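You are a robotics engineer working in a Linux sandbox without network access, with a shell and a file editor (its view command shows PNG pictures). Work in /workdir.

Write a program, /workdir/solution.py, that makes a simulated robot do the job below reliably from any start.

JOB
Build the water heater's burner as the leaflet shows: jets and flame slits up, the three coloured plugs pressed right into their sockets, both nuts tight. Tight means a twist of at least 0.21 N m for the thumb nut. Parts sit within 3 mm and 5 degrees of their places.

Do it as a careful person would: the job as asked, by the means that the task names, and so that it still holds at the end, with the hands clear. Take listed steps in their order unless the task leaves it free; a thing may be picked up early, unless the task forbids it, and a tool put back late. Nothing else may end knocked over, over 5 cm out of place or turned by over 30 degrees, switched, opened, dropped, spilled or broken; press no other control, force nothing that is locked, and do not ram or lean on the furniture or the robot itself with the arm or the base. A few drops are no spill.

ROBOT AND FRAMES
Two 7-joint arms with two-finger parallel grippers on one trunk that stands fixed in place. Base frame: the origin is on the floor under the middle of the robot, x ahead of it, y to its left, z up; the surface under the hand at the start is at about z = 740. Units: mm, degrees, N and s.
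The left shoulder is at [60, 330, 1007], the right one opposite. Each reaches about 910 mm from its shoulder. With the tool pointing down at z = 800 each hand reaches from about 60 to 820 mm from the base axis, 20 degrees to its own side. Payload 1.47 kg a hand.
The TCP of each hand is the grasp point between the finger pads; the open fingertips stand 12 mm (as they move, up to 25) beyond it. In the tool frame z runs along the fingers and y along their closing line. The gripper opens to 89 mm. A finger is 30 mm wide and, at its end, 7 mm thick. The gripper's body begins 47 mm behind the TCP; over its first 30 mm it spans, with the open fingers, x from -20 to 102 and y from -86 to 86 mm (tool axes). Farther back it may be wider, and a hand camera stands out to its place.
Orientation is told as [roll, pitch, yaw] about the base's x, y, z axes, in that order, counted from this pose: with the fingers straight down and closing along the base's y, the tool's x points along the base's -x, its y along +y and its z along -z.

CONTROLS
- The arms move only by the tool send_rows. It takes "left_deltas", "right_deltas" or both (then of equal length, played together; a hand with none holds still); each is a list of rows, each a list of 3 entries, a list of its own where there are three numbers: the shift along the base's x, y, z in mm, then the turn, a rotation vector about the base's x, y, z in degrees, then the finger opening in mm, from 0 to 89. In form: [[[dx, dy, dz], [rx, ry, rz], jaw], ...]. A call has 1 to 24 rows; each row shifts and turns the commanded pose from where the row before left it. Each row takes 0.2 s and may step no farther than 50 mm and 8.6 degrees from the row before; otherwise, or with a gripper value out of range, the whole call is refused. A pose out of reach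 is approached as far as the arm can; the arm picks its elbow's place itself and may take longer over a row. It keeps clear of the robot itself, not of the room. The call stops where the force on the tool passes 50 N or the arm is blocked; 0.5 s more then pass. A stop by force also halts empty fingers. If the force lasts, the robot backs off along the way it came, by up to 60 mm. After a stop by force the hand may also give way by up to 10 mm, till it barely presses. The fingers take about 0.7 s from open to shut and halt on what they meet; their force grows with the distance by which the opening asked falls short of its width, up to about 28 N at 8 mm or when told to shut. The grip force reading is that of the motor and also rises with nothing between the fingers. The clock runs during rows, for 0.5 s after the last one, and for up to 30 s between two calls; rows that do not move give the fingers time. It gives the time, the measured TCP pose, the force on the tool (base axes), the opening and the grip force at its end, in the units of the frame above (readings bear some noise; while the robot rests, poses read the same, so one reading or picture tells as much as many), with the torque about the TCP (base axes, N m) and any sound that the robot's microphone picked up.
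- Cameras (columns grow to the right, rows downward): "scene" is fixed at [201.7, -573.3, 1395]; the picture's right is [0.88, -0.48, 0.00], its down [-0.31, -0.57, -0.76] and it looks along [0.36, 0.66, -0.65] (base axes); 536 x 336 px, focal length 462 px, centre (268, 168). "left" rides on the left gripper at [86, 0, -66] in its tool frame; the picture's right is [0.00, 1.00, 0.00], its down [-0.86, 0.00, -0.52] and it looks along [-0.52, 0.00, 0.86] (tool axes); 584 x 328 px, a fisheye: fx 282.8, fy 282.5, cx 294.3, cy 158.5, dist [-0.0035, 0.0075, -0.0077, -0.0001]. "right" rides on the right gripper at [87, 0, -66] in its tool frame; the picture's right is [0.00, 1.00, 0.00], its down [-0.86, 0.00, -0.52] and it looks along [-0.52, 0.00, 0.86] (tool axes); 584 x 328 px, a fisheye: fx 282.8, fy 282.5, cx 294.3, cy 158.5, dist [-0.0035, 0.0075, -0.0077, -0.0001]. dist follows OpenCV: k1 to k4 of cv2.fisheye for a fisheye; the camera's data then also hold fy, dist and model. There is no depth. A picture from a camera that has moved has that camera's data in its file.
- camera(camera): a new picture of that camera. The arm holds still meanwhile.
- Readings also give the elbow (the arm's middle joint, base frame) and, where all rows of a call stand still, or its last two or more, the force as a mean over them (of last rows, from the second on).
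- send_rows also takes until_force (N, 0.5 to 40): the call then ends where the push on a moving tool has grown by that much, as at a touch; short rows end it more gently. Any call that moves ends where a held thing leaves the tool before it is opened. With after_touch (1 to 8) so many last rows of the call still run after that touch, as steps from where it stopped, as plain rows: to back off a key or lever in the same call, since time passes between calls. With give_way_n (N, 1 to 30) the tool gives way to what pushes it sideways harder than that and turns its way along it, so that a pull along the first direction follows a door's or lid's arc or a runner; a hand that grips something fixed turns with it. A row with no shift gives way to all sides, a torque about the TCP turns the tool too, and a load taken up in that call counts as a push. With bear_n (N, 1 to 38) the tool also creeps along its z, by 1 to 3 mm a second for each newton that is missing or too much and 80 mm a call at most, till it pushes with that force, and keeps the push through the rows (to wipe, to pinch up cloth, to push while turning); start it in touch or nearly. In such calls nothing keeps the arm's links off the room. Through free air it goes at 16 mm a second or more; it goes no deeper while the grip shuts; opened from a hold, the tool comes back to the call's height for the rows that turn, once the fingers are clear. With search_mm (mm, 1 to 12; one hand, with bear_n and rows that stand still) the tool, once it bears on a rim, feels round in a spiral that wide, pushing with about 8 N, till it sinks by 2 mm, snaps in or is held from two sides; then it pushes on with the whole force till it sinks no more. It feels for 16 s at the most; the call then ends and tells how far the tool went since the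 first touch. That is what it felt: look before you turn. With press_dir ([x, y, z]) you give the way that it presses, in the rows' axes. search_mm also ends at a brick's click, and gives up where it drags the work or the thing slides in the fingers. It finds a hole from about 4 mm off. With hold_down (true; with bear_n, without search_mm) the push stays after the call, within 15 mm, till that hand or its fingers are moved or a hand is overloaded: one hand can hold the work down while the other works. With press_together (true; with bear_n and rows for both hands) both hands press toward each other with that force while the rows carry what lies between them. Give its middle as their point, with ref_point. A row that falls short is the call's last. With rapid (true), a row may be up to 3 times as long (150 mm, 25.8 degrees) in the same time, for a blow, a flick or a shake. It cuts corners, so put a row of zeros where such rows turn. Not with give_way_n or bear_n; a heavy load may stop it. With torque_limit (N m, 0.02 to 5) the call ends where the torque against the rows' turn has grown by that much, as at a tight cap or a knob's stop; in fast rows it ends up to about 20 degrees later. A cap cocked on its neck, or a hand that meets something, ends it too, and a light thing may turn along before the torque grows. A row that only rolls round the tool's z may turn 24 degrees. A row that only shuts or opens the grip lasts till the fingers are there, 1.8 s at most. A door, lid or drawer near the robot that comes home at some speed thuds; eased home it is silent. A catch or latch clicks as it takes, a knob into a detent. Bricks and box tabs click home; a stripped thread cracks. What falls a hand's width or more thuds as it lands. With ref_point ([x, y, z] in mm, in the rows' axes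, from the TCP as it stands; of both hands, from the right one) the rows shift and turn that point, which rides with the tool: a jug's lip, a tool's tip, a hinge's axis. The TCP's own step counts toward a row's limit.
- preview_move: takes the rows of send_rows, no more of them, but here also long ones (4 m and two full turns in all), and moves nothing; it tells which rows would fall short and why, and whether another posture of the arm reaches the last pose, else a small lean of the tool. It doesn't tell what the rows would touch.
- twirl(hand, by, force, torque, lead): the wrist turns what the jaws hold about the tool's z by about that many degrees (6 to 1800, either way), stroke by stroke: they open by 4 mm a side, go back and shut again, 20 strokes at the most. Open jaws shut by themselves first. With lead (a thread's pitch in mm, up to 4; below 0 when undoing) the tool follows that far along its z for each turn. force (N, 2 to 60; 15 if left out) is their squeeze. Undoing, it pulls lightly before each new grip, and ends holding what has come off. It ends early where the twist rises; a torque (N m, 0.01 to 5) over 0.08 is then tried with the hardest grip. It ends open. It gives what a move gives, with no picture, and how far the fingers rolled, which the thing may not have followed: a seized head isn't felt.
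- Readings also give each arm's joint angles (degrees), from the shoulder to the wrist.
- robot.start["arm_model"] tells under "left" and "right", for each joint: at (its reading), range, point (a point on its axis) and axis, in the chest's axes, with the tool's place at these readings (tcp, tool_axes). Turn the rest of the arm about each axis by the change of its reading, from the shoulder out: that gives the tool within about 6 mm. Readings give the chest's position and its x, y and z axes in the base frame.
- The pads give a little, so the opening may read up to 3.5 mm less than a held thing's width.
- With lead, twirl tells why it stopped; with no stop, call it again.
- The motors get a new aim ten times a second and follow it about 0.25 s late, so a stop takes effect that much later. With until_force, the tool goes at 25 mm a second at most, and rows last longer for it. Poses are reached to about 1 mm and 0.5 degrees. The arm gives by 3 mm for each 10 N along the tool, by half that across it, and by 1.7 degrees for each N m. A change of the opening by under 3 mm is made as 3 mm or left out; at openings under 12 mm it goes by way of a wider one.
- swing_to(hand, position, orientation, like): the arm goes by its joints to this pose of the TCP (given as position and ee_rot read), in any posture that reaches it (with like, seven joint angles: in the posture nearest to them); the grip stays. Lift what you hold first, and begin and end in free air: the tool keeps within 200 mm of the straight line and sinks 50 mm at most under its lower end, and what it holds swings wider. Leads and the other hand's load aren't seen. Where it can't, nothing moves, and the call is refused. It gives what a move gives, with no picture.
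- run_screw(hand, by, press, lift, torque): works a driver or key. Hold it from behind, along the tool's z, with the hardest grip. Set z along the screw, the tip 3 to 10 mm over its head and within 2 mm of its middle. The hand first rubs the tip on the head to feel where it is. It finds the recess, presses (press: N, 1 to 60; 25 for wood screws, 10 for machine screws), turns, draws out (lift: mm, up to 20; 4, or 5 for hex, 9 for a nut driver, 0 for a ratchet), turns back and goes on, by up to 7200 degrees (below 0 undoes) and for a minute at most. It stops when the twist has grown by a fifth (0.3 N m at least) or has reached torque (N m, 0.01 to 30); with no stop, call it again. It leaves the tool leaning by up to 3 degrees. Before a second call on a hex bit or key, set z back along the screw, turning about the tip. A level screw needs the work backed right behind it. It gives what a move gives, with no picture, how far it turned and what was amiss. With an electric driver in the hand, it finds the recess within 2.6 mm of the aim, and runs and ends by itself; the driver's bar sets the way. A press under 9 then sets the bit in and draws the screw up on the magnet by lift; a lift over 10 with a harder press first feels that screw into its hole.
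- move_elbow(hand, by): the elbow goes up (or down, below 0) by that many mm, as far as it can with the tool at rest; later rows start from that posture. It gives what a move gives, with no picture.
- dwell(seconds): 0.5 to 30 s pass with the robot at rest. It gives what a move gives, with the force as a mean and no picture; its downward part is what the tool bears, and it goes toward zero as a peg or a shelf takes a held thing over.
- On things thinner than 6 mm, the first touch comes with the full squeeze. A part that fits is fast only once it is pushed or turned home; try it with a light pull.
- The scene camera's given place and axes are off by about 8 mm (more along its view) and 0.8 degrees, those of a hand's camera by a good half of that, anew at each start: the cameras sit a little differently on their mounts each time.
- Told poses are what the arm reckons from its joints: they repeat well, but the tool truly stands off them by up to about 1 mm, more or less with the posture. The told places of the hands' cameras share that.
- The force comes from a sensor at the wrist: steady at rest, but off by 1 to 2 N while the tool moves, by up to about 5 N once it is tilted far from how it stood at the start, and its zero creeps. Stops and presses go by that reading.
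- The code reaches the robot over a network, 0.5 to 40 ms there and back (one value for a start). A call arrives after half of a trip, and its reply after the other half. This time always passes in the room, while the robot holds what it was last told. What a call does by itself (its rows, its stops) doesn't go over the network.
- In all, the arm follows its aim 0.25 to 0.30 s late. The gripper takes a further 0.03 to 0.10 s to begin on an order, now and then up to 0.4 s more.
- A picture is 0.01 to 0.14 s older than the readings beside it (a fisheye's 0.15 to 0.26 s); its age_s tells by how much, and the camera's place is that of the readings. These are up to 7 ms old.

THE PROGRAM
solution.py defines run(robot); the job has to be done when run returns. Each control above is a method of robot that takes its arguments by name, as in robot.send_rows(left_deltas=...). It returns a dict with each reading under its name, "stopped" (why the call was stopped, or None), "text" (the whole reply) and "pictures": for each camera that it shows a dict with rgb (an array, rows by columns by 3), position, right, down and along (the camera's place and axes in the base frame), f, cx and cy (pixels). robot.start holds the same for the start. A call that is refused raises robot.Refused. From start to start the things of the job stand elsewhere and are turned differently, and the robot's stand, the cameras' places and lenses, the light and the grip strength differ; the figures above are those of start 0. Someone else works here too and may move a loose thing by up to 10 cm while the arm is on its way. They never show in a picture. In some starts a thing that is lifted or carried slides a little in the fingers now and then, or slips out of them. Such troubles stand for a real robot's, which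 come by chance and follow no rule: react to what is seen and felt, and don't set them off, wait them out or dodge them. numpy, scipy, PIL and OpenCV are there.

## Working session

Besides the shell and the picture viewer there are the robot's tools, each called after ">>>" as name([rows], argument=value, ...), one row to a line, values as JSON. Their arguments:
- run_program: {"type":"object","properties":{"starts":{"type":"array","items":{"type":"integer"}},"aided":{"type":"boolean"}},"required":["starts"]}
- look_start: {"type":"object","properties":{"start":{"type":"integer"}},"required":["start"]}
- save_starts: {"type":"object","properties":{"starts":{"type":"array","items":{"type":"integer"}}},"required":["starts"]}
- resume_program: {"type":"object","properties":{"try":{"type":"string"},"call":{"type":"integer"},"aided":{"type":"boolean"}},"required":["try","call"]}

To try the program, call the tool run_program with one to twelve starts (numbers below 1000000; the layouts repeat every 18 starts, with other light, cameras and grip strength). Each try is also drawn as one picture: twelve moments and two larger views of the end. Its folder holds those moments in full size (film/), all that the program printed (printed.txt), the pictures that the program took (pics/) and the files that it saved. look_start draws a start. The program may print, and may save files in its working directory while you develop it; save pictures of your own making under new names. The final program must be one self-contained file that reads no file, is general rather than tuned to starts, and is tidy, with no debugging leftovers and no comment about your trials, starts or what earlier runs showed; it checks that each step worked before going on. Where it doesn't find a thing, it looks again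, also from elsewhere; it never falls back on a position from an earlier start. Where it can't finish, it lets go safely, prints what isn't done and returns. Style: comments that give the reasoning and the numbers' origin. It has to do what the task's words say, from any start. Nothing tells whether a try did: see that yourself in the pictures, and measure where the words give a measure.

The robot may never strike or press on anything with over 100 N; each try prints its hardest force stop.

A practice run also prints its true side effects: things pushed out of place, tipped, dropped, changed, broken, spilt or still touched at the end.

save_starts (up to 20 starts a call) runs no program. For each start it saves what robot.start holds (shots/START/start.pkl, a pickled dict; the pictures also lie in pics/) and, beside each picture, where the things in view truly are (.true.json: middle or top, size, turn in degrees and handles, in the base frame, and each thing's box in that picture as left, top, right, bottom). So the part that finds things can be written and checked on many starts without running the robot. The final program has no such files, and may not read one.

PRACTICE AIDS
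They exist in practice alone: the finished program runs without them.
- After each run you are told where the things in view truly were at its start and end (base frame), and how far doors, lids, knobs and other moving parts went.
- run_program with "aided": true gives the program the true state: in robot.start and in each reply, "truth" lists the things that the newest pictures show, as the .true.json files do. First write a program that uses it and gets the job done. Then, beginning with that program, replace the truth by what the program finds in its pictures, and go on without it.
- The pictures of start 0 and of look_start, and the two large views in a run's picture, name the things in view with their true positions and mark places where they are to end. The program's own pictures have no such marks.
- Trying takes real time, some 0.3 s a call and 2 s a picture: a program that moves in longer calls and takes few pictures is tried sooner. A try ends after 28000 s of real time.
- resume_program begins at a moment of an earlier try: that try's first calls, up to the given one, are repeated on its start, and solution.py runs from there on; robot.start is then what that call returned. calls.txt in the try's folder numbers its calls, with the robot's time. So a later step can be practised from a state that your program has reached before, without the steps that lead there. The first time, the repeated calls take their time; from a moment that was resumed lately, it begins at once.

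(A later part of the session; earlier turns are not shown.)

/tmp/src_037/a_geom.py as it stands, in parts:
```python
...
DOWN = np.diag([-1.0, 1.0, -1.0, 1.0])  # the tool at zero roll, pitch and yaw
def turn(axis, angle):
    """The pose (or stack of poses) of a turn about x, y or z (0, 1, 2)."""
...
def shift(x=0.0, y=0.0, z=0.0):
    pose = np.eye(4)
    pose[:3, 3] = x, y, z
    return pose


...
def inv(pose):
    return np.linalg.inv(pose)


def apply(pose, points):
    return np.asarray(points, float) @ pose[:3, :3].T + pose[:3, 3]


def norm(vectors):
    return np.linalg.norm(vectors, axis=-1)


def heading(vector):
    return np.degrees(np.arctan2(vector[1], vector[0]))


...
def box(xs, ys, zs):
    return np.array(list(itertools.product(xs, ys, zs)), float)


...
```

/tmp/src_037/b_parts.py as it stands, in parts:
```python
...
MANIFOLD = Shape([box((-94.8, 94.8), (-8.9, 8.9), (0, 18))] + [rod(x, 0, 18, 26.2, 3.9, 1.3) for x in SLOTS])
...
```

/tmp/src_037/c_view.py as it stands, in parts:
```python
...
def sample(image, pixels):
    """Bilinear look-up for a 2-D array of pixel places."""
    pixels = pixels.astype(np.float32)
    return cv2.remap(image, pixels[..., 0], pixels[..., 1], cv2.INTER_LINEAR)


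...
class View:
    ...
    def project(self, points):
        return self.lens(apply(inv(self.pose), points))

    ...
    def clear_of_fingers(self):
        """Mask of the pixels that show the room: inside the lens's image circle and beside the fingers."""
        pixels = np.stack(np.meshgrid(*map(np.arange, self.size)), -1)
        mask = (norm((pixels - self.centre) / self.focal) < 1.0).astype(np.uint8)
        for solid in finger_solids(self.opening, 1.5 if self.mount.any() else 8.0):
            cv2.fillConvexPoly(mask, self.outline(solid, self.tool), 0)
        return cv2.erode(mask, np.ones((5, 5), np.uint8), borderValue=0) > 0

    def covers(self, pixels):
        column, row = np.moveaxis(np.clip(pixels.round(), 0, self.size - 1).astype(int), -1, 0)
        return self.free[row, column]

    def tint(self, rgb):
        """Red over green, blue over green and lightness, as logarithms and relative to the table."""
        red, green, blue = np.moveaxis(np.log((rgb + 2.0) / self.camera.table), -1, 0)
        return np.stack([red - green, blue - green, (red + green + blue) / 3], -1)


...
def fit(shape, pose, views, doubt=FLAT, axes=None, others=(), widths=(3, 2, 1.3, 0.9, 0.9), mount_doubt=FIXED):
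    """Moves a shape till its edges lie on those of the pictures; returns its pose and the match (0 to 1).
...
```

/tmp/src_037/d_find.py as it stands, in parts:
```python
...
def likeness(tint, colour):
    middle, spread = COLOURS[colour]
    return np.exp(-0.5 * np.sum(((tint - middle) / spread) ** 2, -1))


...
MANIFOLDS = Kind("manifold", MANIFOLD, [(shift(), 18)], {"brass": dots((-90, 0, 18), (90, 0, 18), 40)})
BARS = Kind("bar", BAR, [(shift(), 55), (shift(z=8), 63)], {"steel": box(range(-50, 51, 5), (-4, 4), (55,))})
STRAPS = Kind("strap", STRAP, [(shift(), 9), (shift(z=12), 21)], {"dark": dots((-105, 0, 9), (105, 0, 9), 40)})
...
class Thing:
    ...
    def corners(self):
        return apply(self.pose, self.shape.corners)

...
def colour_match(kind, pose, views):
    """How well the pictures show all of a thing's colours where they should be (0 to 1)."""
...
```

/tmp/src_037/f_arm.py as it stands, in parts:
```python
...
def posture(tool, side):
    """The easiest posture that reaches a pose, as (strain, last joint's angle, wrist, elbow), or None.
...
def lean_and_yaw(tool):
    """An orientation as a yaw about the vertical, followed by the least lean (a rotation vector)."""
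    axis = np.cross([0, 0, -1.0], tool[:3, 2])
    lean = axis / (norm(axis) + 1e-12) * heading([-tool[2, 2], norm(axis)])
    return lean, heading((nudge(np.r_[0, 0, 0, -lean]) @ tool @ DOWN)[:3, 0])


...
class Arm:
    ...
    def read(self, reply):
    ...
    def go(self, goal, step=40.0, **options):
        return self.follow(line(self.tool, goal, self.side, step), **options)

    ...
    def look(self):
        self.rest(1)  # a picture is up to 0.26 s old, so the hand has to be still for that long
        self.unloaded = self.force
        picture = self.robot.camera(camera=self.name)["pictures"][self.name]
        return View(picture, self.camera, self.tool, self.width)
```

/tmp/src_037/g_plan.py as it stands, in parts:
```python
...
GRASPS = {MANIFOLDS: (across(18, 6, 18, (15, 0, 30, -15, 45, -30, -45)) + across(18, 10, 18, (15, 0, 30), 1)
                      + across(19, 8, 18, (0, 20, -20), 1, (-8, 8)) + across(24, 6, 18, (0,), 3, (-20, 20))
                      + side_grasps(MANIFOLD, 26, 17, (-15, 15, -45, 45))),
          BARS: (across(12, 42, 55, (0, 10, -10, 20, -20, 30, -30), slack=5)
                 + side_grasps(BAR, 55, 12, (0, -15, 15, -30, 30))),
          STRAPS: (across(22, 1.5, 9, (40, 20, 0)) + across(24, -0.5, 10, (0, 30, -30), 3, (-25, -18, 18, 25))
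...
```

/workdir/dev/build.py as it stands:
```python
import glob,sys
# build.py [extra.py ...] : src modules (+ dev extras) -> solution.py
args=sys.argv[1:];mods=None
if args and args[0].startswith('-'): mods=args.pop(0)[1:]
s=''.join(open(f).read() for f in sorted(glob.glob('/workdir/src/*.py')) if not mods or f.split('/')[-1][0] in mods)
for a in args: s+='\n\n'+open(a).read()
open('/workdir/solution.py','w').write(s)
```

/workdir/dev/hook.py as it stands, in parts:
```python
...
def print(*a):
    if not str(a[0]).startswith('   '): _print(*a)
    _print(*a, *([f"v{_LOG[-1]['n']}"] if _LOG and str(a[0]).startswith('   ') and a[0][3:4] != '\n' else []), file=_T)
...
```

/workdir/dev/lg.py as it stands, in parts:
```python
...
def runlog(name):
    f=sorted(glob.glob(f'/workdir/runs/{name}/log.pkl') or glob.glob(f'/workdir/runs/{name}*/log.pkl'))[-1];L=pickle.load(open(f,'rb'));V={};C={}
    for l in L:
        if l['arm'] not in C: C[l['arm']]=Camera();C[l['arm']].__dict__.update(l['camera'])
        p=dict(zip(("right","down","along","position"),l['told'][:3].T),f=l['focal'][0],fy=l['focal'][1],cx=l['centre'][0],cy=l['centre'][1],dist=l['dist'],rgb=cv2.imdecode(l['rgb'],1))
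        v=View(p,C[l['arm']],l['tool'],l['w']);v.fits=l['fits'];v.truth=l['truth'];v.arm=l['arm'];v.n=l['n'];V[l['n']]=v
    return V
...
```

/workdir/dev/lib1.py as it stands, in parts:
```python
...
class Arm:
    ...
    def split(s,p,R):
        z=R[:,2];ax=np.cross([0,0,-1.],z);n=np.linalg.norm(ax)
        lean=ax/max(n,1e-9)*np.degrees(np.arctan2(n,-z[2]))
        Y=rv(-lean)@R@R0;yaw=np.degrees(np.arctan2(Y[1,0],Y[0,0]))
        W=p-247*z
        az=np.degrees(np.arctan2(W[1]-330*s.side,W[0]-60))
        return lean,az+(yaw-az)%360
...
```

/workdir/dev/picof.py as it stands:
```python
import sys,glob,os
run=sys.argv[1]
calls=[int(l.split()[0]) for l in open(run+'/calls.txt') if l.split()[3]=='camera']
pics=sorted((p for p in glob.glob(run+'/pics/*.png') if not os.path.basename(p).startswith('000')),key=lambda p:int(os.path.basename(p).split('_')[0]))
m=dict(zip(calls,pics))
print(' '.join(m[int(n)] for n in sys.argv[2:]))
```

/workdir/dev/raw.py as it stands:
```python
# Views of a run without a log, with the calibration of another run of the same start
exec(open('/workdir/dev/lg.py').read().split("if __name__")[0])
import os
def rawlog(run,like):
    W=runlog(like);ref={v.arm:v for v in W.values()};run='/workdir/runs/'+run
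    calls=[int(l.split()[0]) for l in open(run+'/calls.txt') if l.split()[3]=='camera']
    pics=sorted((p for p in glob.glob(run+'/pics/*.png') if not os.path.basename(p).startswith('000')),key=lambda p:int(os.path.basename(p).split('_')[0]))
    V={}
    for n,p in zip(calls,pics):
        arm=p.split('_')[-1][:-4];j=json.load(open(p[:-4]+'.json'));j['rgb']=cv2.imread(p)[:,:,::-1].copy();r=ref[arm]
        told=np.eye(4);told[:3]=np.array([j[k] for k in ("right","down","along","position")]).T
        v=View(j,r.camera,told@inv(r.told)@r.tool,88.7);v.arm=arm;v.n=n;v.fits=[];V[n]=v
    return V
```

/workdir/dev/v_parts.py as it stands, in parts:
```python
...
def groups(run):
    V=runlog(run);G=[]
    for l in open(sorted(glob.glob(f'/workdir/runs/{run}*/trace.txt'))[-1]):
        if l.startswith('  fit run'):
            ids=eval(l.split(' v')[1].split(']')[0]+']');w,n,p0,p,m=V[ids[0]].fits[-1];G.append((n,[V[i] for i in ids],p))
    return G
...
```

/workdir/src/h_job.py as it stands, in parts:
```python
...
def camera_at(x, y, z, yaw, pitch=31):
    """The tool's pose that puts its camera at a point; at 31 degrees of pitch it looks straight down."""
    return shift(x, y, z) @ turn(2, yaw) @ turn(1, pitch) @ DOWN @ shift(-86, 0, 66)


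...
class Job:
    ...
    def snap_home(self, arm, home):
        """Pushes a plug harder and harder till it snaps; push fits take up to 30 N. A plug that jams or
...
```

```bash
cd /workdir && cp -r src /tmp/src_043 && cat > dev/t_along.py <<'E'
exec(open('/workdir/dev/lg.py').read().split("if __name__")[0])
cv2.setNumThreads(0)
from multiprocessing import Pool
K={k.name:k for k in (MANIFOLDS,BARS,STRAPS)}
def slid2(kind,pose,views):
    (colour,points),=kind.paint.items()
    half=int(kind.shape.corners[:,0].max())
    line=apply(pose,box(range(-half-100,half+101),(-4,4),points[:1,2]))
    votes=0
    for view in views:
        pixels=view.project(line);tint=view.tint(sample(view.rgb,pixels[None])[0])
        votes=votes+view.covers(pixels)*(likeness(tint,colour)-likeness(tint,'table'))
    votes=votes.reshape(-1,2).mean(1)/len(views)
    sums=np.convolve(votes,np.ones(2*half+1),'valid')
    return sums
def one(f):
    run=f.split('/')[-2];V=runlog(run);out=[];ks=sorted(V)
    for i,n in enumerate(ks):
        for who,name,p0,p,m in V[n].fits:
            if who=='pick' and name in K and p[2,2]>.95:
                vs=[V[ks[i-1]],V[n]];s=slid2(K[name],p,vs)
                sim=[]
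                for d in (-60,-30,-15,15,30,60):
                    t=slid2(K[name],p@shift(d),vs);sim.append(t.max()-t[94:107].max())
                out.append((name,run,n,int(np.argmax(s))-100,s.max()-s[94:107].max(),m,sim))
            if who=='check_load': out.append(('held',run,n,name,m))
    return out
if __name__=='__main__':
    fs=sorted(sum([glob.glob(f'/workdir/runs/{a}*/log.pkl') for a in sys.argv[1:]],[]))
    with Pool(2) as P: out=sum(P.map(one,fs,1),[])
    pickle.dump(out,open('/tmp/along.pkl','wb'))
    for name in K:
        o=[x for x in out if x[0]==name];g=np.array([x[4] for x in o]);d=np.array([x[3] for x in o])
        print(name,len(o),'shift pct',np.percentile(d,[0,5,25,50,75,95,100]),'gain pct',np.percentile(g,[50,90,99,100]))
        print('   simulated gain (5,25,50 pct) for -60,-30,-15,15,30,60\n',np.percentile([x[6] for x in o],[5,25,50],axis=0))
        for x in sorted(o,key=lambda x:-x[4])[:5]: print('  ',x[1],x[2],x[3],round(x[4],1),round(x[5],2))
    for name in sorted({x[3] for x in out if x[0]=='held'}):
        o=sorted([x for x in out if x[0]=='held' and x[3]==name],key=lambda x:x[4]);print('held',name,len(o),np.percentile([x[4] for x in o],[0,1,5,50]),[(x[1],x[2],round(x[4],2)) for x in o[:3]])
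E
export OPENBLAS_NUM_THREADS=1; time timeout 570 python3 dev/t_along.py 035 036 042 044
```

```text
manifold 35 shift pct [-89.   -1.3  -1.    0.    1.    2.    2. ] gain pct [0.   0.   1.19 1.8 ]
   simulated gain (5,25,50 pct) for -60,-30,-15,15,30,60
 [[28.26  8.17  3.    2.6   7.53 21.65]
 [35.09 13.42  3.62  3.26 10.8  37.95]
 [44.56 20.75  6.4   7.67 21.27 42.17]]
   044_start3024 92 -89 1.8 0.2
   035_start114 96 -1 0.0 0.51
   035_start117 93 -2 0.0 0.52
   035_start118 87 1 0.0 0.52
   035_start119 92 1 0.0 0.55
bar 195 shift pct [-80.  -12.6  -1.    1.    2.    4.   11. ] gain pct [ 0.    0.   10.43 18.44]
   simulated gain (5,25,50 pct) for -60,-30,-15,15,30,60
 [[ 5.71  2.73  0.49  0.7   4.72 14.51]
 [22.54 11.22  3.89  3.26 12.78 24.86]
 [35.37 17.11  6.45  5.94 19.75 37.93]]
   035_start120 516 -80 18.4 0.34
   042_start2030 296 -51 14.7 0.37
   042_start3010 399 -57 10.2 0.38
   035_start120 483 -71 8.1 0.33
   042_start3010 436 -45 6.2 0.38
strap 45 shift pct [-100.    -6.8   -4.    -1.     2.     7.2  100. ] gain pct [ 0.    0.18 16.92 21.84]
   simulated gain (5,25,50 pct) for -60,-30,-15,15,30,60
 [[ 8.3   7.2   0.84  1.42  5.18 11.74]
 [22.89 10.16  2.12  2.96  7.83 18.19]
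 [35.63 13.74  5.15  7.11 14.99 40.56]]
   044_start3024 705 -100 21.8 0.51
   036_start2019 642 -100 10.7 0.59
   036_start2018 614 84 6.4 0.51
   042_start3009 702 100 1.5 0.6
   042_start2030 613 8 0.3 0.55
held bar 576 [0.24 0.34 0.41 0.55] [('042_start3007', 513, np.float64(0.24)), ('042_start3007', 517, np.float64(0.25)), ('042_start3007', 437, np.float64(0.3))]
held blue 122 [0.21 0.23 0.31 0.65] [('035_start119', 199, np.float64(0.21)), ('035_start121', 273, np.float64(0.22)), ('035_start121', 269, np.float64(0.25))]
held manifold 99 [0.31 0.35 0.42 0.56] [('044_start3022', 104, np.float64(0.31)), ('036_start2017', 107, np.float64(0.35)), ('044_start3022', 108, np.float64(0.36))]
held nut 224 [0.26 0.3  0.39 0.63] [('035_start114', 682, np.float64(0.26)), ('044_start3018', 866, np.float64(0.27)), ('035_start114', 677, np.float64(0.3))]
held red 132 [0.19 0.23 0.3  0.64] [('042_start3010', 337, np.float64(0.19)), ('042_start3007', 316, np.float64(0.23)), ('035_start119', 275, np.float64(0.23))]
held strap 125 [0.18 0.26 0.39 0.63] [('042_start3009', 835, np.float64(0.18)), ('042_start3009', 839, np.float64(0.25)), ('035_start119', 551, np.float64(0.27))]
held white 140 [0.   0.05 0.26 0.51] [('044_start3022', 135, np.float64(0.0)), ('044_start3022', 139, np.float64(0.0)), ('035_start124', 140, np.float64(0.14))]
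real	0m39.256s
user	1m6.336s
sys	0m6.657s
```

```bash
cd /workdir && cat > dev/t_along2.py <<'E'
exec(open('/workdir/dev/raw.py').read())
cv2.setNumThreads(0)
from multiprocessing import Pool
K={k.name:k for k in (MANIFOLDS,BARS,STRAPS)}
def scan(kind,p,vs):
    R=[]
    for d in range(-100,101,5):
        q,m=fit(kind.shape,p@shift(d),vs,(3,3,.7,0,0,4),widths=(4,2,1.3,1))
        R.append(((inv(p)@q)[0,3],m,colour_match(kind,q,vs)))
    return np.array(R)
def one(f):
    run=f.split('/')[-2];V=runlog(run);out=[];ks=sorted(V);nb=0
    for i,n in enumerate(ks):
        for who,name,p0,p,m in V[n].fits:
            if who=='pick' and name in K and p[2,2]>.95 and m>.25:
                nb+=name=='bar'
                if name!='bar' or nb in(1,4,6): out.append((name,run,n,scan(K[name],p,[V[ks[i-1]],V[n]])))
    return out
if __name__=='__main__':
    fs=sorted(sum([glob.glob(f'/workdir/runs/{a}*/log.pkl') for a in sys.argv[1:]],[]))
    with Pool(2) as P: out=sum(P.map(one,fs,1),[])
    V=rawlog('043_start3020','044_start3020');vs=[V[90],V[93]]
    for v in vs: v.opening=41;v.free=v.clear_of_fingers()
    print(scan(MANIFOLDS,shift(673,-49,740)@turn(2,-94),vs)[::2].T)
    pickle.dump(out,open('/tmp/along2.pkl','wb'))
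    for name in K:
        o=[x for x in out if x[0]==name]
        for lab,f in (('match',lambda R:R[:,1]),('both',lambda R:R[:,1]*(1+R[:,2])/2)):
            g=[]
            for x in o:
                R=x[3];s=f(R);near=abs(R[:,0])<8;g.append((s[near].max()-s[~near].max(),x[1],x[2],R[~near][np.argmax(s[~near]),0].round()))
            g.sort();print(name,lab,len(o),np.percentile([a[0] for a in g],[0,5,25,50]),[(round(a[0],3),*a[1:]) for a in g[:3]])
E
export OPENBLAS_NUM_THREADS=1; time timeout 570 python3 dev/t_along2.py 035 036 042 044 | sed 's/np.float64//g'
```

```text
[[-100.31  -88.68  -81.53  -69.2   -58.53  -51.35  -39.14  -28.65  -21.38   -6.02    1.49    8.62   21.09   30.24   38.43   51.05   59.24   68.01   82.26   89.15   98.23]
 [   0.45    0.47    0.48    0.44    0.49    0.5     0.44    0.46    0.46    0.41    0.43    0.43    0.36    0.36    0.35    0.31    0.33    0.31    0.27    0.29    0.27]
 [   0.3     0.34    0.37    0.41    0.44    0.48    0.47    0.52    0.54    0.54    0.53    0.55    0.47    0.44    0.41    0.4     0.38    0.36    0.34    0.3     0.28]]
manifold match 34 [0.01 0.01 0.03 0.06] [((0.013), '035_start122', 93, (90.0)), ((0.013), '044_start3024', 239, (-30.0)), ((0.015), '042_start3008', 92, (30.0))]
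manifold both 34 [0.03 0.04 0.05 0.08] [((0.025), '044_start3024', 239, (-30.0)), ((0.031), '044_start3020', 177, (-30.0)), ((0.04), '042_start3011', 92, (-30.0))]
bar match 95 [0.02 0.05 0.08 0.1 ] [((0.016), '035_start118', 407, (10.0)), ((0.035), '042_start3013', 377, (10.0)), ((0.038), '044_start3024', 647, (-10.0))]
bar both 95 [0.02 0.05 0.07 0.09] [((0.018), '035_start118', 407, (10.0)), ((0.031), '044_start3024', 647, (-10.0)), ((0.038), '042_start3013', 377, (10.0))]
strap match 45 [-0.01  0.01  0.03  0.04] [((-0.005), '036_start2019', 642, (-25.0)), ((0.006), '042_start2030', 613, (15.0)), ((0.014), '036_start2018', 614, (40.0))]
strap both 45 [-0.02  0.01  0.03  0.04] [((-0.018), '036_start2019', 642, (-25.0)), ((0.007), '036_start2018', 614, (40.0)), ((0.009), '044_start3024', 705, (-34.0))]
real	1m26.835s
user	2m30.383s
sys	0m7.189s
```

```bash
cd /workdir && cat runs/0[2-4]*/printed.txt | grep -E "not where|met something|did not close" | sed 's/bar [0-9]/bar/; s/nut [0-9]/nut/' | sort | uniq -c | sort -rn | head -20; grep -n -B12 -A8 "held.* 0.0 v135" runs/044_start3022/trace.txt | cut -c1-170; cat > /tmp/t7.py <<'E'
exec(open('/workdir/dev/raw.py').read())
for s,ks in ((3020,(99,104,108)),(3018,(259,263,267))):
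    V=rawlog(f'043_start{s}',f'044_start{s}')
    for k in ks:
        v=V[k];v.opening=18;v.free=v.clear_of_fingers();R=[]
        pads=shift(*apply(v.tool,[0,0,15]))@turn(2,heading(v.tool[:3,1])-90);pads=pads@turn(0,np.degrees(np.arcsin(v.tool[2,1])))
        for g in GRASPS[MANIFOLDS]:
            if g.fits and abs(norm(lean_and_yaw(g.tool)[0])-(0 if s==3020 else 30))<1:
                p,m=fit(MANIFOLD,v.tool@inv(g.held),[v],(.7,.3,1.5,.2,.5,.3),pads,widths=(4,3,2,1.3,1,1));R.append((round(m,2),g.held[:3,3].round().tolist(),p[:3,3].round(1).tolist(),round(np.degrees(np.arcsin(p[2,0])),1)))
        print(s,k,sorted(R)[::-1][:3])
E
export OPENBLAS_NUM_THREADS=1; python3 /tmp/t7.py | sed 's/np.float64//g'
```

```text
      7 bar: the bar is not where it was
      6 bar: the fingers met something on their way down
      5 thumb nut: the fingers did not close on the part
      4 blue plug: the fingers did not close on the part
      3 white plug: the fingers met something on their way down
      3 red plug: the fingers did not close on the part
      3 bar: the part is not where it was
      2 jet manifold: the fingers met something on their way down
      1 red plug: the red is not where it was
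      1 red plug: the part is not where it was
      1 jet manifold: the part is not where it was
      1 blue plug: the part is not where it was
      1 blue plug: the fingers met something on their way down
118-  #124 r send_ n9 d[ 121.5 -242.3   28.4] j8.2 {} -> p[ 693.7 -302.9  858.1] F[-0.2 -0.4  0.3] T[0.05, -0.02, -0.01] w8.8 
119-  #125 r send_ n1 d[0. 0. 0.] j8.2 {} -> p[ 693.2 -304.   858.1] F[-0.2 -0.1  0.3] T[0.0, -0.01, -0.02] w8.8 
120-  #127 r send_ n3 d[-45.8 -29.7 -37.1] j8.2 {} -> p[ 647.2 -333.8  820.9] F[-0.4 -0.2  0.4] T[0.02, -0.03, 0.0] w8.8 
121-  #128 r send_ n1 d[0. 0. 0.] j8.2 {} -> p[ 647.3 -333.8  821. ] F[-0.1 -0.3  0.4] T[0.03, 0.0, -0.01] w8.8 
122-   pick [-0.1 -1.6  0. ] 0.6 0.38 v129
123-  #130 r send_ n1 d[ -2.8  -3.3 -19.8] j8.2 {} -> p[ 645.  -337.1  801.2] F[-0.2 -0.3  0.4] T[0.04, 0.0, 0.0] w8.8 
124-  #131 r send_ n11 d[ -4.1  -2.3 -29.7] j8.2 {'until_force': 5} -> p[ 640.1 -338.7  771.6] F[-0.2 -0.2  0.3] T[0.02, 0.0, -0.01] w8.8 
125-  #132 r send_ n3 d[0. 0. 0.] j0.0 {} -> p[ 640.2 -338.7  771.6] F[ 0.  -0.2  0.5] T[0.02, 0.01, -0.03] w2.0 
126-  #133 r send_ n10 d[ 6.3  4.  49.4] j0.0 {'until_force': 6.0} -> p[ 646.6 -335.2  820.5] F[-0.2 -0.6  0.1] T[0.05, -0.02, 0.0] w2.0 
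127-  #134 r send_ n1 d[0. 0. 0.] j0.0 {} -> p[ 646.8 -335.1  820.9] F[ 0.1 -0.6  0. ] T[0.04, 0.01, -0.02] w2.0 
128-  tru spark plug in tool [-28.5  -0.3  10.9] size [15.0, 15.0, 60.0]
129-  #136 r send_ n3 d[0. 0. 0.] j0.0 {} -> p[ 646.7 -335.1  820.8] F[ 0.1 -0.4  0.1] T[0.04, 0.01, -0.02] w2.0 
130:   held [ 0. -0.  0.] 0.0 v135
131-  #137 r send_ n14 d[-267.1  382.7    0.2] j0.0 {} -> p[379.1  47.4 820.8] F[ 0.  -0.1  0.2] T[0.0, 0.0, -0.02] w2.0 
132-  #138 r send_ n1 d[0. 0. 0.] j0.0 {} -> p[379.1  47.5 820.8] F[ 0.  -0.3  0.4] T[0.05, 0.0, -0.01] w2.0 
133-  tru spark plug in tool [-28.4  -0.1  10.7] size [15.0, 15.0, 60.0]
134-  #140 r send_ n3 d[0. 0. 0.] j0.0 {} -> p[379.1  47.5 820.8] F[-0.2 -0.4  0.2] T[0.04, -0.03, -0.01] w2.0 
135-   held [ 0. -0.  0.] 0.0 v139
136-  #141 r send_ n11 d[ -5.8  -3.5 -43.3] j0.0 {'until_force': 5} -> p[373.2  44.4 777.7] F[ 0.  -0.2  0.4] T[0.02, 0.01, -0.03] w2.0 
137-  #142 r send_ n7 d[ 0.1 -0.4 -9.2] j0.0 {'until_force': 3} -> p[373.4  43.9 771.1] F[-0.1 -0.7  1. ] T[0.04, -0.01, -0.02] w2.0 the force on the tool changed by as m
138-  #143 r send_ n3 d[0. 0. 0.] j0.0 {} -> p[373.3  43.9 771.1] F[0.  0.  0.4] T[0.0, 0.0, -0.04] w2.0 
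3020 99 [((0.53), [45.0, 0.0, 31.0], [674.6, -23.8, 788.9], (0.1)), ((0.53), [-45.0, 0.0, 31.0], [674.6, -23.8, 788.9], (-0.1)), ((0.46), [15.0, 0.0, 31.0], [672.7, -53.8, 789.2], (0.2))]
3020 104 [((0.41), [45.0, 0.0, 31.0], [572.6, -81.7, 871.5], (-0.1)), ((0.41), [-45.0, 0.0, 31.0], [572.6, -81.7, 871.5], (0.1)), ((0.4), [15.0, -0.0, 35.0], [572.8, -22.2, 867.0], (0.1))]
3020 108 [((0.23), [30.0, -0.0, 35.0], [571.2, -6.5, 760.1], (0.3)), ((0.23), [-30.0, 0.0, 35.0], [571.3, -6.4, 760.1], (-0.3)), ((0.2), [45.0, 0.0, 31.0], [571.4, -81.4, 766.6], (-0.4))]
3018 259 [((0.58), [12.0, -0.0, 39.0], [348.0, 190.9, 884.3], (-89.7)), ((0.58), [-12.0, 0.0, 39.0], [348.0, 190.9, 884.3], (89.7)), ((0.43), [10.0, -0.0, 35.0], [351.1, 190.8, 885.0], (-90.0))]
3018 263 [((0.44), [12.0, -0.0, 39.0], [573.7, 51.9, 868.4], (0.2)), ((0.44), [-12.0, 0.0, 39.0], [573.7, 51.9, 868.4], (-0.2)), ((0.43), [10.0, -0.0, 35.0], [573.6, 51.7, 869.5], (-0.2))]
3018 267 [((0.46), [12.0, -0.0, 39.0], [573.2, 51.9, 760.3], (-0.1)), ((0.46), [-12.0, 0.0, 39.0], [573.2, 51.9, 760.3], (0.1)), ((0.41), [10.0, -0.0, 35.0], [573.3, 50.5, 763.9], (-0.2))]
```

```bash
cd /workdir && cat > /tmp/x_probe.py <<'E'
np.set_printoptions(precision=1, suppress=True, linewidth=200)
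def run(robot):
    s = robot.start
    arm = min((Arm(robot, n) for n in ("left", "right")), key=lambda a: a.width); arm.jaw = 0
    def tell(tag):
        r = robot.camera(camera=arm.name); tr = r['truth']; tr = tr['things'] if isinstance(tr, dict) else tr
        print(tag, arm.tool[:3, 3], arm.force, arm.width, [(t['name'], t['centre'], t.get('size'), t['yaw']) for t in tr if t['name'] in ('burner frame', 'jet manifold' if arm.side > 0 else 'pilot nozzle')])
    tell('start')
    if arm.side > 0:
        arm.go(shift(z=-30) @ arm.tool, 1.5, until_force=7); tell('down')
    else:
        arm.go(shift(z=-25) @ arm.tool, 1.5, until_force=7); tell('down')
E
python3 dev/build.py /tmp/x_probe.py
```

```text
(no output)
```

>>> resume_program(try="043_start3018", call=272, aided=true)

```text
start 3018: the program ran to its end; ended at 537 s after 3 calls; force stops 0; side effects: bn manifold is still touched; picture: runs/045_start3018/film.png
truly, at the start (base frame, mm): burner frame middle [555.0, 50.0, 794.0], turned -90.0 degrees; jet manifold middle [682.0, 54.0, 753.0], turned -89.0 degrees; burner bar middle [539.0, 297.0, 775.0], turned -101.0 degrees; burner bar middle [532.0, 263.0, 775.0], turned -101.0 degrees; burner bar middle [526.0, 230.0, 775.0], turned -101.0 degrees; burner bar middle [527.0, -116.0, 775.0], turned -96.0 degrees; burner bar middle [523.0, -150.0, 775.0], turned -96.0 degrees; burner bar middle [520.0, -184.0, 775.0], turned -96.0 degrees; clamp strap middle [739.0, 72.0, 756.0], turned -88.0 degrees; thumb nut middle [710.0, 290.0, 747.0], turned -73.0 degrees; thumb nut middle [637.0, 264.0, 747.0], turned 80.0 degrees; pilot nozzle middle [384.0, -27.0, 747.0], turned -46.0 degrees; spark plug middle [757.0, -92.0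, 748.0], turned 159.0 degrees; flame probe middle [714.0, -210.0, 747.0], turned 31.0 degrees; slotted block middle [523.0, -150.0, 751.0], turned -96.0 degrees; filter housing middle [503.0, -300.0, 793.0], turned 90.0 degrees
truly, at the end (base frame, mm): burner frame middle [555.0, 50.0, 794.0], turned -90.0 degrees; jet manifold middle [573.0, 51.0, 757.0], turned -90.0 degrees; burner bar middle [539.0, 297.0, 775.0], turned -101.0 degrees; burner bar middle [532.0, 263.0, 775.0], turned -101.0 degrees; burner bar middle [526.0, 230.0, 775.0], turned -101.0 degrees; burner bar middle [527.0, -116.0, 775.0], turned -96.0 degrees; burner bar middle [523.0, -150.0, 775.0], turned -96.0 degrees; burner bar middle [520.0, -184.0, 775.0], turned -96.0 degrees; clamp strap middle [739.0, 72.0, 756.0], turned -88.0 degrees; thumb nut middle [710.0, 290.0, 747.0], turned -73.0 degrees; thumb nut middle [637.0, 264.0, 747.0], turned 80.0 degrees; pilot nozzle middle [384.0, -27.0, 747.0], turned -46.0 degrees; spark plug middle [757.0, -92.0, 748.0], turned 159.0 degrees; flame probe middle [714.0, -210.0, 747.0], turned 31.0 degrees; strap rest middle [739.0, 72.0, 746.0], turned -88.0 degrees; slotted block middle [523.0, -150.0, 751.0], turned -96.0 degrees
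start [572.3  39.6 784.2] [ 0.9 -2.5 -0.2] 17.9 [('burner frame', [555.0, 50.0, 794.0], [250.0, 152.0, 107.0], -90.0), ('jet manifold', [573.0, 51.0, 757.0], [190.0, 18.0, 26.0], -90.0)]
down [572.5  39.5 784.1] [ 0.9 -0.9  0.6] 17.9 [('burner frame', [555.0, 50.0, 794.0], [250.0, 152.0, 107.0], -90.0), ('jet manifold', [573.0, 51.0, 757.0], [190.0, 18.0, 26.0], -90.0)]
```

>>> resume_program(try="043_start3022", call=312, aided=true)

```text
start 3022: the program ran to its end; ended at 492 s after 3 calls; force stops 0; side effects: bn pilot is still touched; picture: runs/046_start3022/film.png
truly, at the start (base frame, mm): burner frame middle [555.0, -50.0, 794.0], turned -90.0 degrees; jet manifold middle [680.0, -45.0, 753.0], turned -99.0 degrees; burner bar middle [521.0, 179.0, 775.0], turned -95.0 degrees; burner bar middle [518.0, 145.0, 775.0], turned -95.0 degrees; burner bar middle [515.0, 111.0, 775.0], turned -95.0 degrees; burner bar middle [533.0, -224.0, 775.0], turned -90.0 degrees; burner bar middle [533.0, -258.0, 775.0], turned -90.0 degrees; burner bar middle [533.0, -292.0, 775.0], turned -90.0 degrees; clamp strap middle [758.0, -29.0, 756.0], turned -92.0 degrees; thumb nut middle [749.0, 129.0, 747.0], turned 80.0 degrees; thumb nut middle [696.0, 98.0, 747.0], turned 111.0 degrees; pilot nozzle middle [400.0, -276.0, 747.0], turned 84.0 degrees; spark plug middle [628.0, -324.0, 747.0], turned 122.0 degrees; flame probe middle [721.0, -214.0, 747.0], turned 102.0 degrees; slotted block middle [518.0, 145.0, 751.0], turned -95.0 degrees; vinegar bottle middle [448.0, 310.0, 793.0], turned -90.0 degrees
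truly, at the end (base frame, mm): burner frame middle [555.0, -50.0, 794.0], turned -90.0 degrees; jet manifold middle [572.0, -49.0, 757.0], turned 90.0 degrees; burner bar middle [521.0, 179.0, 775.0], turned -95.0 degrees; burner bar middle [518.0, 145.0, 775.0], turned -95.0 degrees; burner bar middle [515.0, 111.0, 775.0], turned -95.0 degrees; burner bar middle [533.0, -224.0, 775.0], turned -90.0 degrees; burner bar middle [533.0, -258.0, 775.0], turned -90.0 degrees; burner bar middle [533.0, -292.0, 775.0], turned -90.0 degrees; clamp strap middle [758.0, -29.0, 756.0], turned -92.0 degrees; thumb nut middle [749.0, 129.0, 747.0], turned 80.0 degrees; thumb nut middle [696.0, 98.0, 747.0], turned 111.0 degrees; pilot nozzle middle [493.0, -49.0, 820.0], turned 150.0 degrees; spark plug middle [493.0, -10.0, 807.0], turned 165.0 degrees; flame probe middle [721.0, -214.0, 747.0], turned 102.0 degrees; slotted block middle [518.0, 145.0, 751.0], turned -95.0 degrees; slotted block middle [533.0, -258.0, 751.0], turned -90.0 degrees
start [474.4 -38.2 832.3] [-0.3 -0.1  0. ] 14.8 [('burner frame', [555.0, -50.0, 794.0], [250.0, 152.0, 107.0], -90.0), ('pilot nozzle', [493.0, -49.0, 825.0], [15.0, 15.0, 60.0], 150.0)]
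down [474.7 -38.4 826.9] [-0.3 -0.3  0. ] 14.8 [('burner frame', [555.0, -50.0, 794.0], [250.0, 152.0, 107.0], -90.0), ('pilot nozzle', [493.0, -49.0, 820.0], [15.0, 15.0, 60.0], 150.0)]
```

```bash
cd /workdir && cat > /tmp/x_probe.py <<'E'
np.set_printoptions(precision=1, suppress=True, linewidth=200)
def run(robot):
    L, R = Arm(robot, "left"), Arm(robot, "right"); R.jaw = 0
    R.go(shift(z=25) @ R.tool, 5)
    print(R.tool)
    for n, (x, y, z, yaw) in enumerate(((585, 110, 905, 60), (500, 140, 905, 90))):
        pose = camera_at(x, y, z, yaw + 180, -25)
        pose = shift(x, y, z) @ turn(2, yaw + 180) @ turn(1, -28) @ DOWN @ shift(-86, 0, 66)
        print(pose[:3, 3], posture(pose, 1) is not None)
        L.go(shift(z=80) @ pose); L.go(pose, 10, until_force=5)
        v = L.look(); print(L.stopped, v.told[:3, 2:])
        cv2.imwrite(f'side{n}.png', v.rgb[:, :, ::-1])
        L.go(shift(z=80) @ pose)
E
python3 - <<'E'
exec(open('/workdir/dev/lg.py').read().split("if __name__")[0])
for yaw in (60,240):
  for pitch in (-28,):
    p=shift(585,110,905)@turn(2,yaw)@turn(1,pitch)@DOWN@shift(-86,0,66)
    print(yaw,pitch,p[:3,3],p[:3,:3]@[-.52,0,.86],posture(p,1) is not None)
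for yaw in (60,240):
  for pitch in (90,):
    p=shift(585,110,905)@turn(2,yaw)@turn(1,pitch)@DOWN@shift(-86,0,66)
    print(yaw,pitch,p[:3,3],p[:3,:3]@[-.52,0,.86],posture(p,1) is not None)
E
grep -h -B1 "snap" runs/0{35,36,42,44}*/trace.txt | grep "#" | python3 -c "
import sys,re,numpy as np
print(len(sys.stdin.readlines()))"; python3 - <<'E'
import glob,re,numpy as np
out=[]
for f in sorted(glob.glob('/workdir/runs/03[4-6]*/trace.txt')+glob.glob('/workdir/runs/04[24]*/trace.txt')):
    L=open(f).read().split('\n');step=''
    for i,l in enumerate(L):
        if re.match(r'(white|blue|red) plug$',l): step=l;mx=0;n=0
        if l.startswith('   touch'): mx=0;n=locals().get('n',0)+1
        m=re.search(r'F\[ *(\S+) +(\S+) +(\S+?) *\]',l)
        if m and step: mx=max(mx,float(m[3]))
        if 'snap' in l and step: out.append((step,mx,n));step=''
for s in ('white','blue','red'):
    o=np.array([x[1:] for x in out if x[0].startswith(s)]);print(s,len(o),'force',np.percentile(o[:,0],[0,25,50,75,90,100]).round(),'pecks',np.percentile(o[:,1],[50,75,90,100]))
E
```

```text
60 -28 [638.46 202.59 887.1 ] [ 0.43  0.75 -0.52] True
240 -28 [531.54  17.41 887.1 ] [-0.43 -0.75 -0.52] True
60 90 [552.    52.84 819.  ] [-0.43 -0.74 -0.52] True
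240 90 [618.   167.16 819.  ] [ 0.43  0.74 -0.52] True
96
white 41 force [ 8. 13. 14. 15. 16. 20.] pecks [ 2.  5. 15. 19.]
blue 41 force [10. 12. 12. 13. 13. 17.] pecks [ 1.  3.  5. 16.]
red 41 force [11. 12. 14. 15. 17. 37.] pecks [1. 1. 4. 6.]
```

```bash
cd /workdir && cat > /tmp/x_probe.py <<'E'
def _run(robot):
    job = Job(robot); arm = job.arms[-1]; arm.jaw = 0; arm.unloaded = np.array([-0.3, -0.1, 0])
    def tell(tag):
        r = robot.camera(camera=arm.name); tr = r['truth']; tr = tr['things'] if isinstance(tr, dict) else tr
        print(tag, arm.tool[:3, 3], arm.force, arm.width, [(t['name'], t['centre'], t['yaw']) for t in tr if t['name'] in ('burner frame', 'pilot nozzle')])
    tell('in')
    grip = arm.grip
    def g(o): grip(o); tell(f'grip {o}')
    arm.grip = g
    home = shift(z=814.8 - arm.tool[2, 3]) @ arm.tool
    job.snap_home(arm, home); tell('end')
E
cat dev/hook.py /tmp/x_probe.py > /tmp/x2.py; python3 dev/build.py /tmp/x2.py
```

```text
(no output)
```

>>> resume_program(try="043_start3022", call=482, aided=true)

```text
start 3022: the program ran to its end; ended at 851 s after 124 calls; force stops 2, the hardest at 50 N; side effects: none; picture: runs/047_start3022/film.png
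truly, at the start (base frame, mm): burner frame middle [555.0, -50.0, 794.0], turned -90.0 degrees; jet manifold middle [680.0, -45.0, 753.0], turned -99.0 degrees; burner bar middle [521.0, 179.0, 775.0], turned -95.0 degrees; burner bar middle [518.0, 145.0, 775.0], turned -95.0 degrees; burner bar middle [515.0, 111.0, 775.0], turned -95.0 degrees; burner bar middle [533.0, -224.0, 775.0], turned -90.0 degrees; burner bar middle [533.0, -258.0, 775.0], turned -90.0 degrees; burner bar middle [533.0, -292.0, 775.0], turned -90.0 degrees; clamp strap middle [758.0, -29.0, 756.0], turned -92.0 degrees; thumb nut middle [749.0, 129.0, 747.0], turned 80.0 degrees; thumb nut middle [696.0, 98.0, 747.0], turned 111.0 degrees; pilot nozzle middle [400.0, -276.0, 747.0], turned 84.0 degrees; spark plug middle [628.0, -324.0, 747.0], turned 122.0 degrees; flame probe middle [721.0, -214.0, 747.0], turned 102.0 degrees; slotted block middle [518.0, 145.0, 751.0], turned -95.0 degrees; vinegar bottle middle [448.0, 310.0, 793.0], turned -90.0 degrees
truly, at the end (base frame, mm): burner frame middle [562.0, -51.0, 794.0], turned -90.0 degrees; jet manifold middle [579.0, -50.0, 757.0], turned 90.0 degrees; burner bar middle [521.0, 179.0, 775.0], turned -95.0 degrees; burner bar middle [518.0, 145.0, 775.0], turned -95.0 degrees; burner bar middle [515.0, 111.0, 775.0], turned -95.0 degrees; burner bar middle [533.0, -224.0, 775.0], turned -90.0 degrees; burner bar middle [533.0, -258.0, 775.0], turned -90.0 degrees; burner bar middle [533.0, -292.0, 775.0], turned -90.0 degrees; clamp strap middle [758.0, -29.0, 756.0], turned -92.0 degrees; thumb nut middle [749.0, 129.0, 747.0], turned 80.0 degrees; thumb nut middle [696.0, 98.0, 747.0], turned 111.0 degrees; pilot nozzle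 middle [417.0, -46.0, 748.0], turned -132.0 degrees; spark plug middle [501.0, -11.0, 807.0], turned 165.0 degrees; flame probe middle [721.0, -214.0, 747.0], turned 102.0 degrees; slotted block middle [518.0, 145.0, 751.0], turned -95.0 degrees; slotted block middle [533.0, -258.0, 751.0], turned -90.0 degrees
in [471.4 -34.8 818.8] [-2.3  0.7  0.3] 14.8 [('burner frame', [555.0, -50.0, 794.0], -90.0), ('pilot nozzle', [491.0, -47.0, 812.0], 161.0)]
grip 22.8 [454.8 -36.3 792.4] [ 0.  -0.2  0.2] 23.1 [('burner frame', [555.0, -50.0, 794.0], -90.0), ('pilot nozzle', [427.0, -36.0, 748.0], 52.0)]
grip 0 [471.7 -34.3 819.7] [ 0.1 -0.2  0.1] 0.0 [('burner frame', [555.0, -50.0, 794.0], -90.0), ('pilot nozzle', [427.0, -36.0, 748.0], 52.0)]
grip 8.0 [448.1 -39.2 769.3] [0.8 0.5 2.2] 7.5 [('burner frame', [557.0, -50.0, 794.0], -90.0), ('pilot nozzle', [423.0, -39.0, 747.0], 49.0)]
grip 0 [471.2 -34.7 818.9] [ 0.2 -0.4  0. ] 0.0 [('burner frame', [560.0, -51.0, 794.0], -90.0), ('pilot nozzle', [417.0, -46.0, 748.0], -132.0)]
grip 8.0 [450.2 -45.  768.7] [-1.  -1.5  4.7] 8.1 [('burner frame', [561.0, -51.0, 794.0], -90.0), ('pilot nozzle', [417.0, -46.0, 748.0], -132.0)]
grip 0 [471.9 -34.5 818.6] [0.  0.  0.1] 0.0 [('burner frame', [562.0, -51.0, 794.0], -90.0), ('pilot nozzle', [417.0, -46.0, 748.0], -132.0)]
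Mishap('the plug did not snap home') ['snap_home:1709']
real s 103
```

```bash
cd /workdir && head -48 runs/047_start3022/trace.txt | cut -c1-175 | grep -v "^      \|^in\|^grip"; python3 dev/picof.py runs/047_start3022 1 2>/dev/null; ls runs/047_start3022/pics | head
```

```text
  #2 r send_ n4 d[ 0.5 -0.4 -3.7] j0.0 {} -> p[471.  -34.3 818.1] F[-4.4  0.8  5.5] T[-0.04, 0.08, -0.09] w14.8 
  #3 r send_ n4 d[-0.3 -0.1 -2.1] j0.0 {} -> p[471.1 -33.5 816.6] F[-4.5  1.1  6.2] T[0.0, 0.02, -0.03] w14.8 
  #4 r send_ n4 d[-0.4  0.  -1.9] j0.0 {} -> p[470.7 -33.2 815.3] F[-4.4  2.1  7.3] T[-0.01, 0.03, -0.04] w14.8 
  #5 r send_ n4 d[-0.5  0.3 -1.5] j0.0 {} -> p[470.5 -33.  815. ] F[-4.8  1.   9.4] T[-0.03, -0.02, -0.04] w14.8 
  #6 r send_ n4 d[-0.7  0.2 -0.9] j0.0 {} -> p[470.5 -33.  814.9] F[-4.2  0.3 10.9] T[-0.06, -0.07, -0.04] w14.8 
  #7 r send_ n4 d[-0.7  0.1 -0.6] j0.0 {} -> p[470.5 -32.9 814.9] F[-5.1 -0.3 12.8] T[-0.11, -0.12, -0.06] w14.8 
  #8 r send_ n4 d[-1.   0.1  0. ] j0.0 {} -> p[470.4 -33.  814.8] F[-2.2  0.8 11.7] T[-0.06, -0.14, -0.01] w14.8 
  #9 r send_ n4 d[-0.3  0.1 -0.5] j0.0 {} -> p[470.4 -33.  814.8] F[-2.2  1.2 11.7] T[-0.1, -0.14, -0.05] w14.8 
  #10 r send_ n4 d[ 0.3 -0.1 -2.7] j0.0 {} -> p[470.5 -32.8 814.9] F[-4.4 -0.8 17.5] T[-0.19, -0.21, -0.08] w14.8 
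  #11 r send_ n4 d[-0.6 -0.2 -1. ] j0.0 {} -> p[470.5 -32.7 814.5] F[-4.7 -1.2 18.8] T[-0.2, -0.21, -0.09] w14.8 
  #12 r send_ n4 d[-0.8 -0.2 -0.6] j0.0 {} -> p[470.5 -32.8 814.4] F[-2.2 -0.2 18.2] T[-0.18, -0.26, -0.05] w14.8 
  #13 r send_ n4 d[-0.2 -0.1 -0.9] j0.0 {} -> p[470.4 -33.  813.8] F[-2.5 -0.1 19.2] T[-0.24, -0.26, -0.09] w14.8 
  #14 r send_ n4 d[-0.3 -0.1 -0.6] j0.0 {} -> p[470.3 -32.9 813.4] F[-1.2 -0.4 19.3] T[-0.24, -0.28, -0.08] w14.8 
  #15 r send_ n4 d[ 0.6 -0.5 -3. ] j0.0 {} -> p[469.9 -32.7 811.6] F[-2.6  0.3 21.3] T[-0.22, -0.28, -0.07] w14.8 
  #16 r send_ n4 d[ 0.1 -0.2 -2.3] j0.0 {} -> p[469.6 -32.4 808.5] F[-3.5  1.3 20.2] T[-0.24, -0.3, -0.1] w14.8 
  #17 r send_ n4 d[-0.1 -0.1 -2.5] j0.0 {} -> p[469.5 -32.2 807.2] F[-4.1  0.8 21.7] T[-0.28, -0.33, -0.1] w14.8 
  #18 r send_ n4 d[-0.3 -0.1 -2. ] j0.0 {} -> p[469.4 -32.1 807.1] F[-5.3 -0.9 26.3] T[-0.33, -0.35, -0.13] w14.8 
  #19 r send_ n4 d[-0.9 -0.2 -0.7] j0.0 {} -> p[469.4 -32.1 807. ] F[-4.6 -0.1 27.3] T[-0.36, -0.38, -0.12] w14.8 
  #20 r send_ n4 d[-0.8  0.  -0.4] j0.0 {} -> p[469.4 -32.1 807. ] F[-3.1 -0.3 27.1] T[-0.36, -0.4, -0.1] w14.8 
  #21 r send_ n4 d[-0.4 -0.1 -0.6] j0.0 {} -> p[469.4 -32.1 807. ] F[-3.2  0.  26.9] T[-0.4, -0.41, -0.12] w14.8 
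  #22 r send_ n4 d[-0.5 -0.  -0.6] j0.0 {} -> p[469.2 -32.1 806.8] F[-1.3  0.5 27.8] T[-0.4, -0.45, -0.07] w14.8 
  #23 r send_ n4 d[ 0.5 -0.3 -2.8] j0.0 {} -> p[468.8 -31.8 806.3] F[-3.9 -0.5 31.8] T[-0.49, -0.46, -0.14] w14.8 
  #24 r send_ n4 d[-0.4 -0.2 -1.5] j0.0 {} -> p[465.1 -32.1 800.5] F[-10.   -0.8  28.1] T[-0.44, -0.47, -0.25] w14.8 
  #25 r send_ n4 d[-1.5 -0.3 -2.1] j0.0 {} -> p[464.7 -32.2 799.1] F[-6.9 -0.4 27.4] T[-0.16, -0.36, -0.13] w14.8 
  #26 r send_ n4 d[-0.7 -0.3 -2.5] j0.0 {} -> p[464.6 -32.2 798.9] F[-8.  -1.8 31.9] T[-0.21, -0.39, -0.14] w14.8 
  #27 r send_ n4 d[-1.3 -0.3 -1.2] j0.0 {} -> p[464.5 -32.2 798.8] F[-6.3 -1.5 32.6] T[-0.18, -0.46, -0.05] w14.8 
  #28 r send_ n4 d[-1.  -0.3 -1.1] j0.0 {} -> p[464.4 -32.2 798.6] F[-5.5 -0.8 34.1] T[-0.15, -0.44, -0.02] w14.8 
  #29 r send_ n4 d[-0.9 -0.1 -0.7] j0.0 {} -> p[464.4 -32.1 798.5] F[-4.7 -1.5 35.8] T[-0.19, -0.46, -0.04] w14.8 
  #30 r send_ n4 d[-0.8 -0.2 -0.3] j0.0 {} -> p[464.3 -32.2 798.4] F[-2.1 -0.2 34.9] T[-0.16, -0.49, 0.02] w14.8 
  #31 r send_ n4 d[-3.2  1.6  9.9] j0.0 {} -> p[458.5 -33.8 794.4] F[2.2 4.  9.2] T[0.01, -0.19, 0.05] w14.8 
  #32 r send_ n4 d[-0.3  1.1  2.6] j0.0 {} -> p[457. -35. 794.] F[0.3 2.3 6. ] T[-0.04, -0.05, -0.02] w14.8 
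  #33 r send_ n4 d[-0.4  0.7  1.8] j0.0 {} -> p[454.8 -36.3 792.4] F[ 0.1 -0.1  0.2] T[0.01, 0.03, -0.04] w14.8 
  #34 r send_ n3 d[0. 0. 0.] j22.8 {} -> p[454.8 -36.3 792.4] F[ 0.  -0.2  0.2] T[0.01, 0.02, -0.03] w23.1 
  #36 r send_ n1 d[16.6  1.5 27.4] j22.8 {} -> p[471.8 -34.4 819.7] F[ 0.1 -0.1  0.1] T[0.0, 0.02, -0.04] w23.1 
  #37 r send_ n3 d[0. 0. 0.] j0.0 {} -> p[471.7 -34.3 819.7] F[ 0.1 -0.2  0.1] T[0.0, 0.02, -0.04] w0.0 
  #39 r send_ n4 d[ 1.2 -0.7 -4. ] j0.0 {} -> p[472.8 -35.2 815.7] F[-0.2 -0.3  0.3] T[0.03, 0.0, -0.02] w0.0 
  #40 r send_ n4 d[ 1.1 -0.7 -3.9] j0.0 {} -> p[473.8 -35.6 811.7] F[ 0.  -0.4  0.2] T[0.03, 0.03, -0.02] w0.0 
  #41 r send_ n4 d[ 1.1 -0.7 -4. ] j0.0 {} -> p[474.2 -35.2 811.6] F[-3.5 -1.2  6.3] T[-0.02, 0.02, -0.05] w0.0 
  #42 r send_ n4 d[-0.1 -0.5 -2. ] j0.0 {} -> p[474.2 -35.2 811.5] F[-5.6 -1.4 10.1] T[-0.09, -0.02, -0.07] w0.0 
  #43 r send_ n4 d[-0.9 -0.3 -0.8] j0.0 {} -> p[473.9 -34.5 811.2] F[-4.8 -0.5 11.1] T[-0.09, -0.03, -0.07] w0.0 
  #44 r send_ n4 d[-0.8 -0.1 -0.5] j0.0 {} -> p[472.9 -34.2 810.2] F[-2.8  1.1  9.8] T[-0.04, -0.04, -0.04] w0.0 
  #45 r send_ n4 d[-0.3  0.1 -1. ] j0.0 {} -> p[472.9 -34.2 810.2] F[-3.2  0.8 10.8] T[-0.06, -0.05, -0.05] w0.0 
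  #46 r send_ n4 d[-0.5  0.1 -0.7] j0.0 {} -> p[471.5 -33.9 808.7] F[-3.8  0.5 11. ] T[-0.07, -0.07, -0.04] w0.0 
  #47 r send_ n4 d[-0.  -0.3 -2.8] j0.0 {} -> p[471.5 -33.9 808.6] F[-6.8 -0.7 17.5] T[-0.15, -0.1, -0.1] w0.0 
  #48 r send_ n4 d[-1.2 -0.1 -0.8] j0.0 {} -> p[470.2 -32.6 807.4] F[-4.4  1.3 14.8] T[-0.13, -0.12, -0.07] w0.0 
531_right.json
531_right.png
566_right.json
566_right.png
569_right.json
569_right.png
611_right.json
611_right.png
614_right.json
614_right.png
```

```bash
cd /workdir && python3 - <<'E'
import glob,re,numpy as np
rows=[]
for f in sorted(glob.glob('/workdir/runs/03[0-9]*/trace.txt')+glob.glob('/workdir/runs/04[24]*/trace.txt')):
    L=open(f).read().split('\n');step='';on=False
    for i,l in enumerate(L):
        if re.match(r'(white|blue|red) plug$',l): step=l
        if re.match(r'(bar|jet|clamp|thumb) ',l) and ':' not in l: step=''
        m=re.search(r'j(\S+) .*p\[ *(\S+) +(\S+) +(\S+?) *\] F\[ *(\S+) +(\S+) +(\S+?) *\].* w(\S+)',l)
        if m: p=np.array([float(x) for x in m.groups()[1:4]]);F=float(m[7]);j=float(m[1])
        if l.startswith('   touch') and step:
            h=float(l.split()[1]);home=p-[0,0,h];on=True;log=[];h0=h;regrips=0
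        elif on and m:
            log.append((round(p[2]-home[2],1),round(np.hypot(*(p-home)[:2]),1),F,j,float(m[8])))
        if on and 'snap' in l and step:
            rows.append((f.split('/')[-2],step,h0,log));on=False
z=np.array([r[3][-1][0] for r in rows if r[3]]);print(len(rows),'height at snap',np.percentile(z,[0,1,5,25,50,75,95,100]))
zz=np.array([min([x[0] for x in r[3][:-1]],default=r[2]) for r in rows if r[3]]);print('lowest before the snap call',np.percentile(zz,[0,1,5,25,50,75,95,100]))
print('aside',np.percentile([max(x[1] for x in r[3]) for r in rows if r[3]],[50,95,99,100]))
for r in rows:
    if r[3] and (min(x[0] for x in r[3])<-4.5 or any(x[3]>0 for x in r[3])): print(r[:3],[(float(x[0]),int(x[2]))+((x[4],) if x[3] else ()) for x in r[3]][:40])
E
```

```text
Traceback (most recent call last):
  File "<stdin>", line 13, in <module>
ValueError: could not convert string to float: 'as'
```

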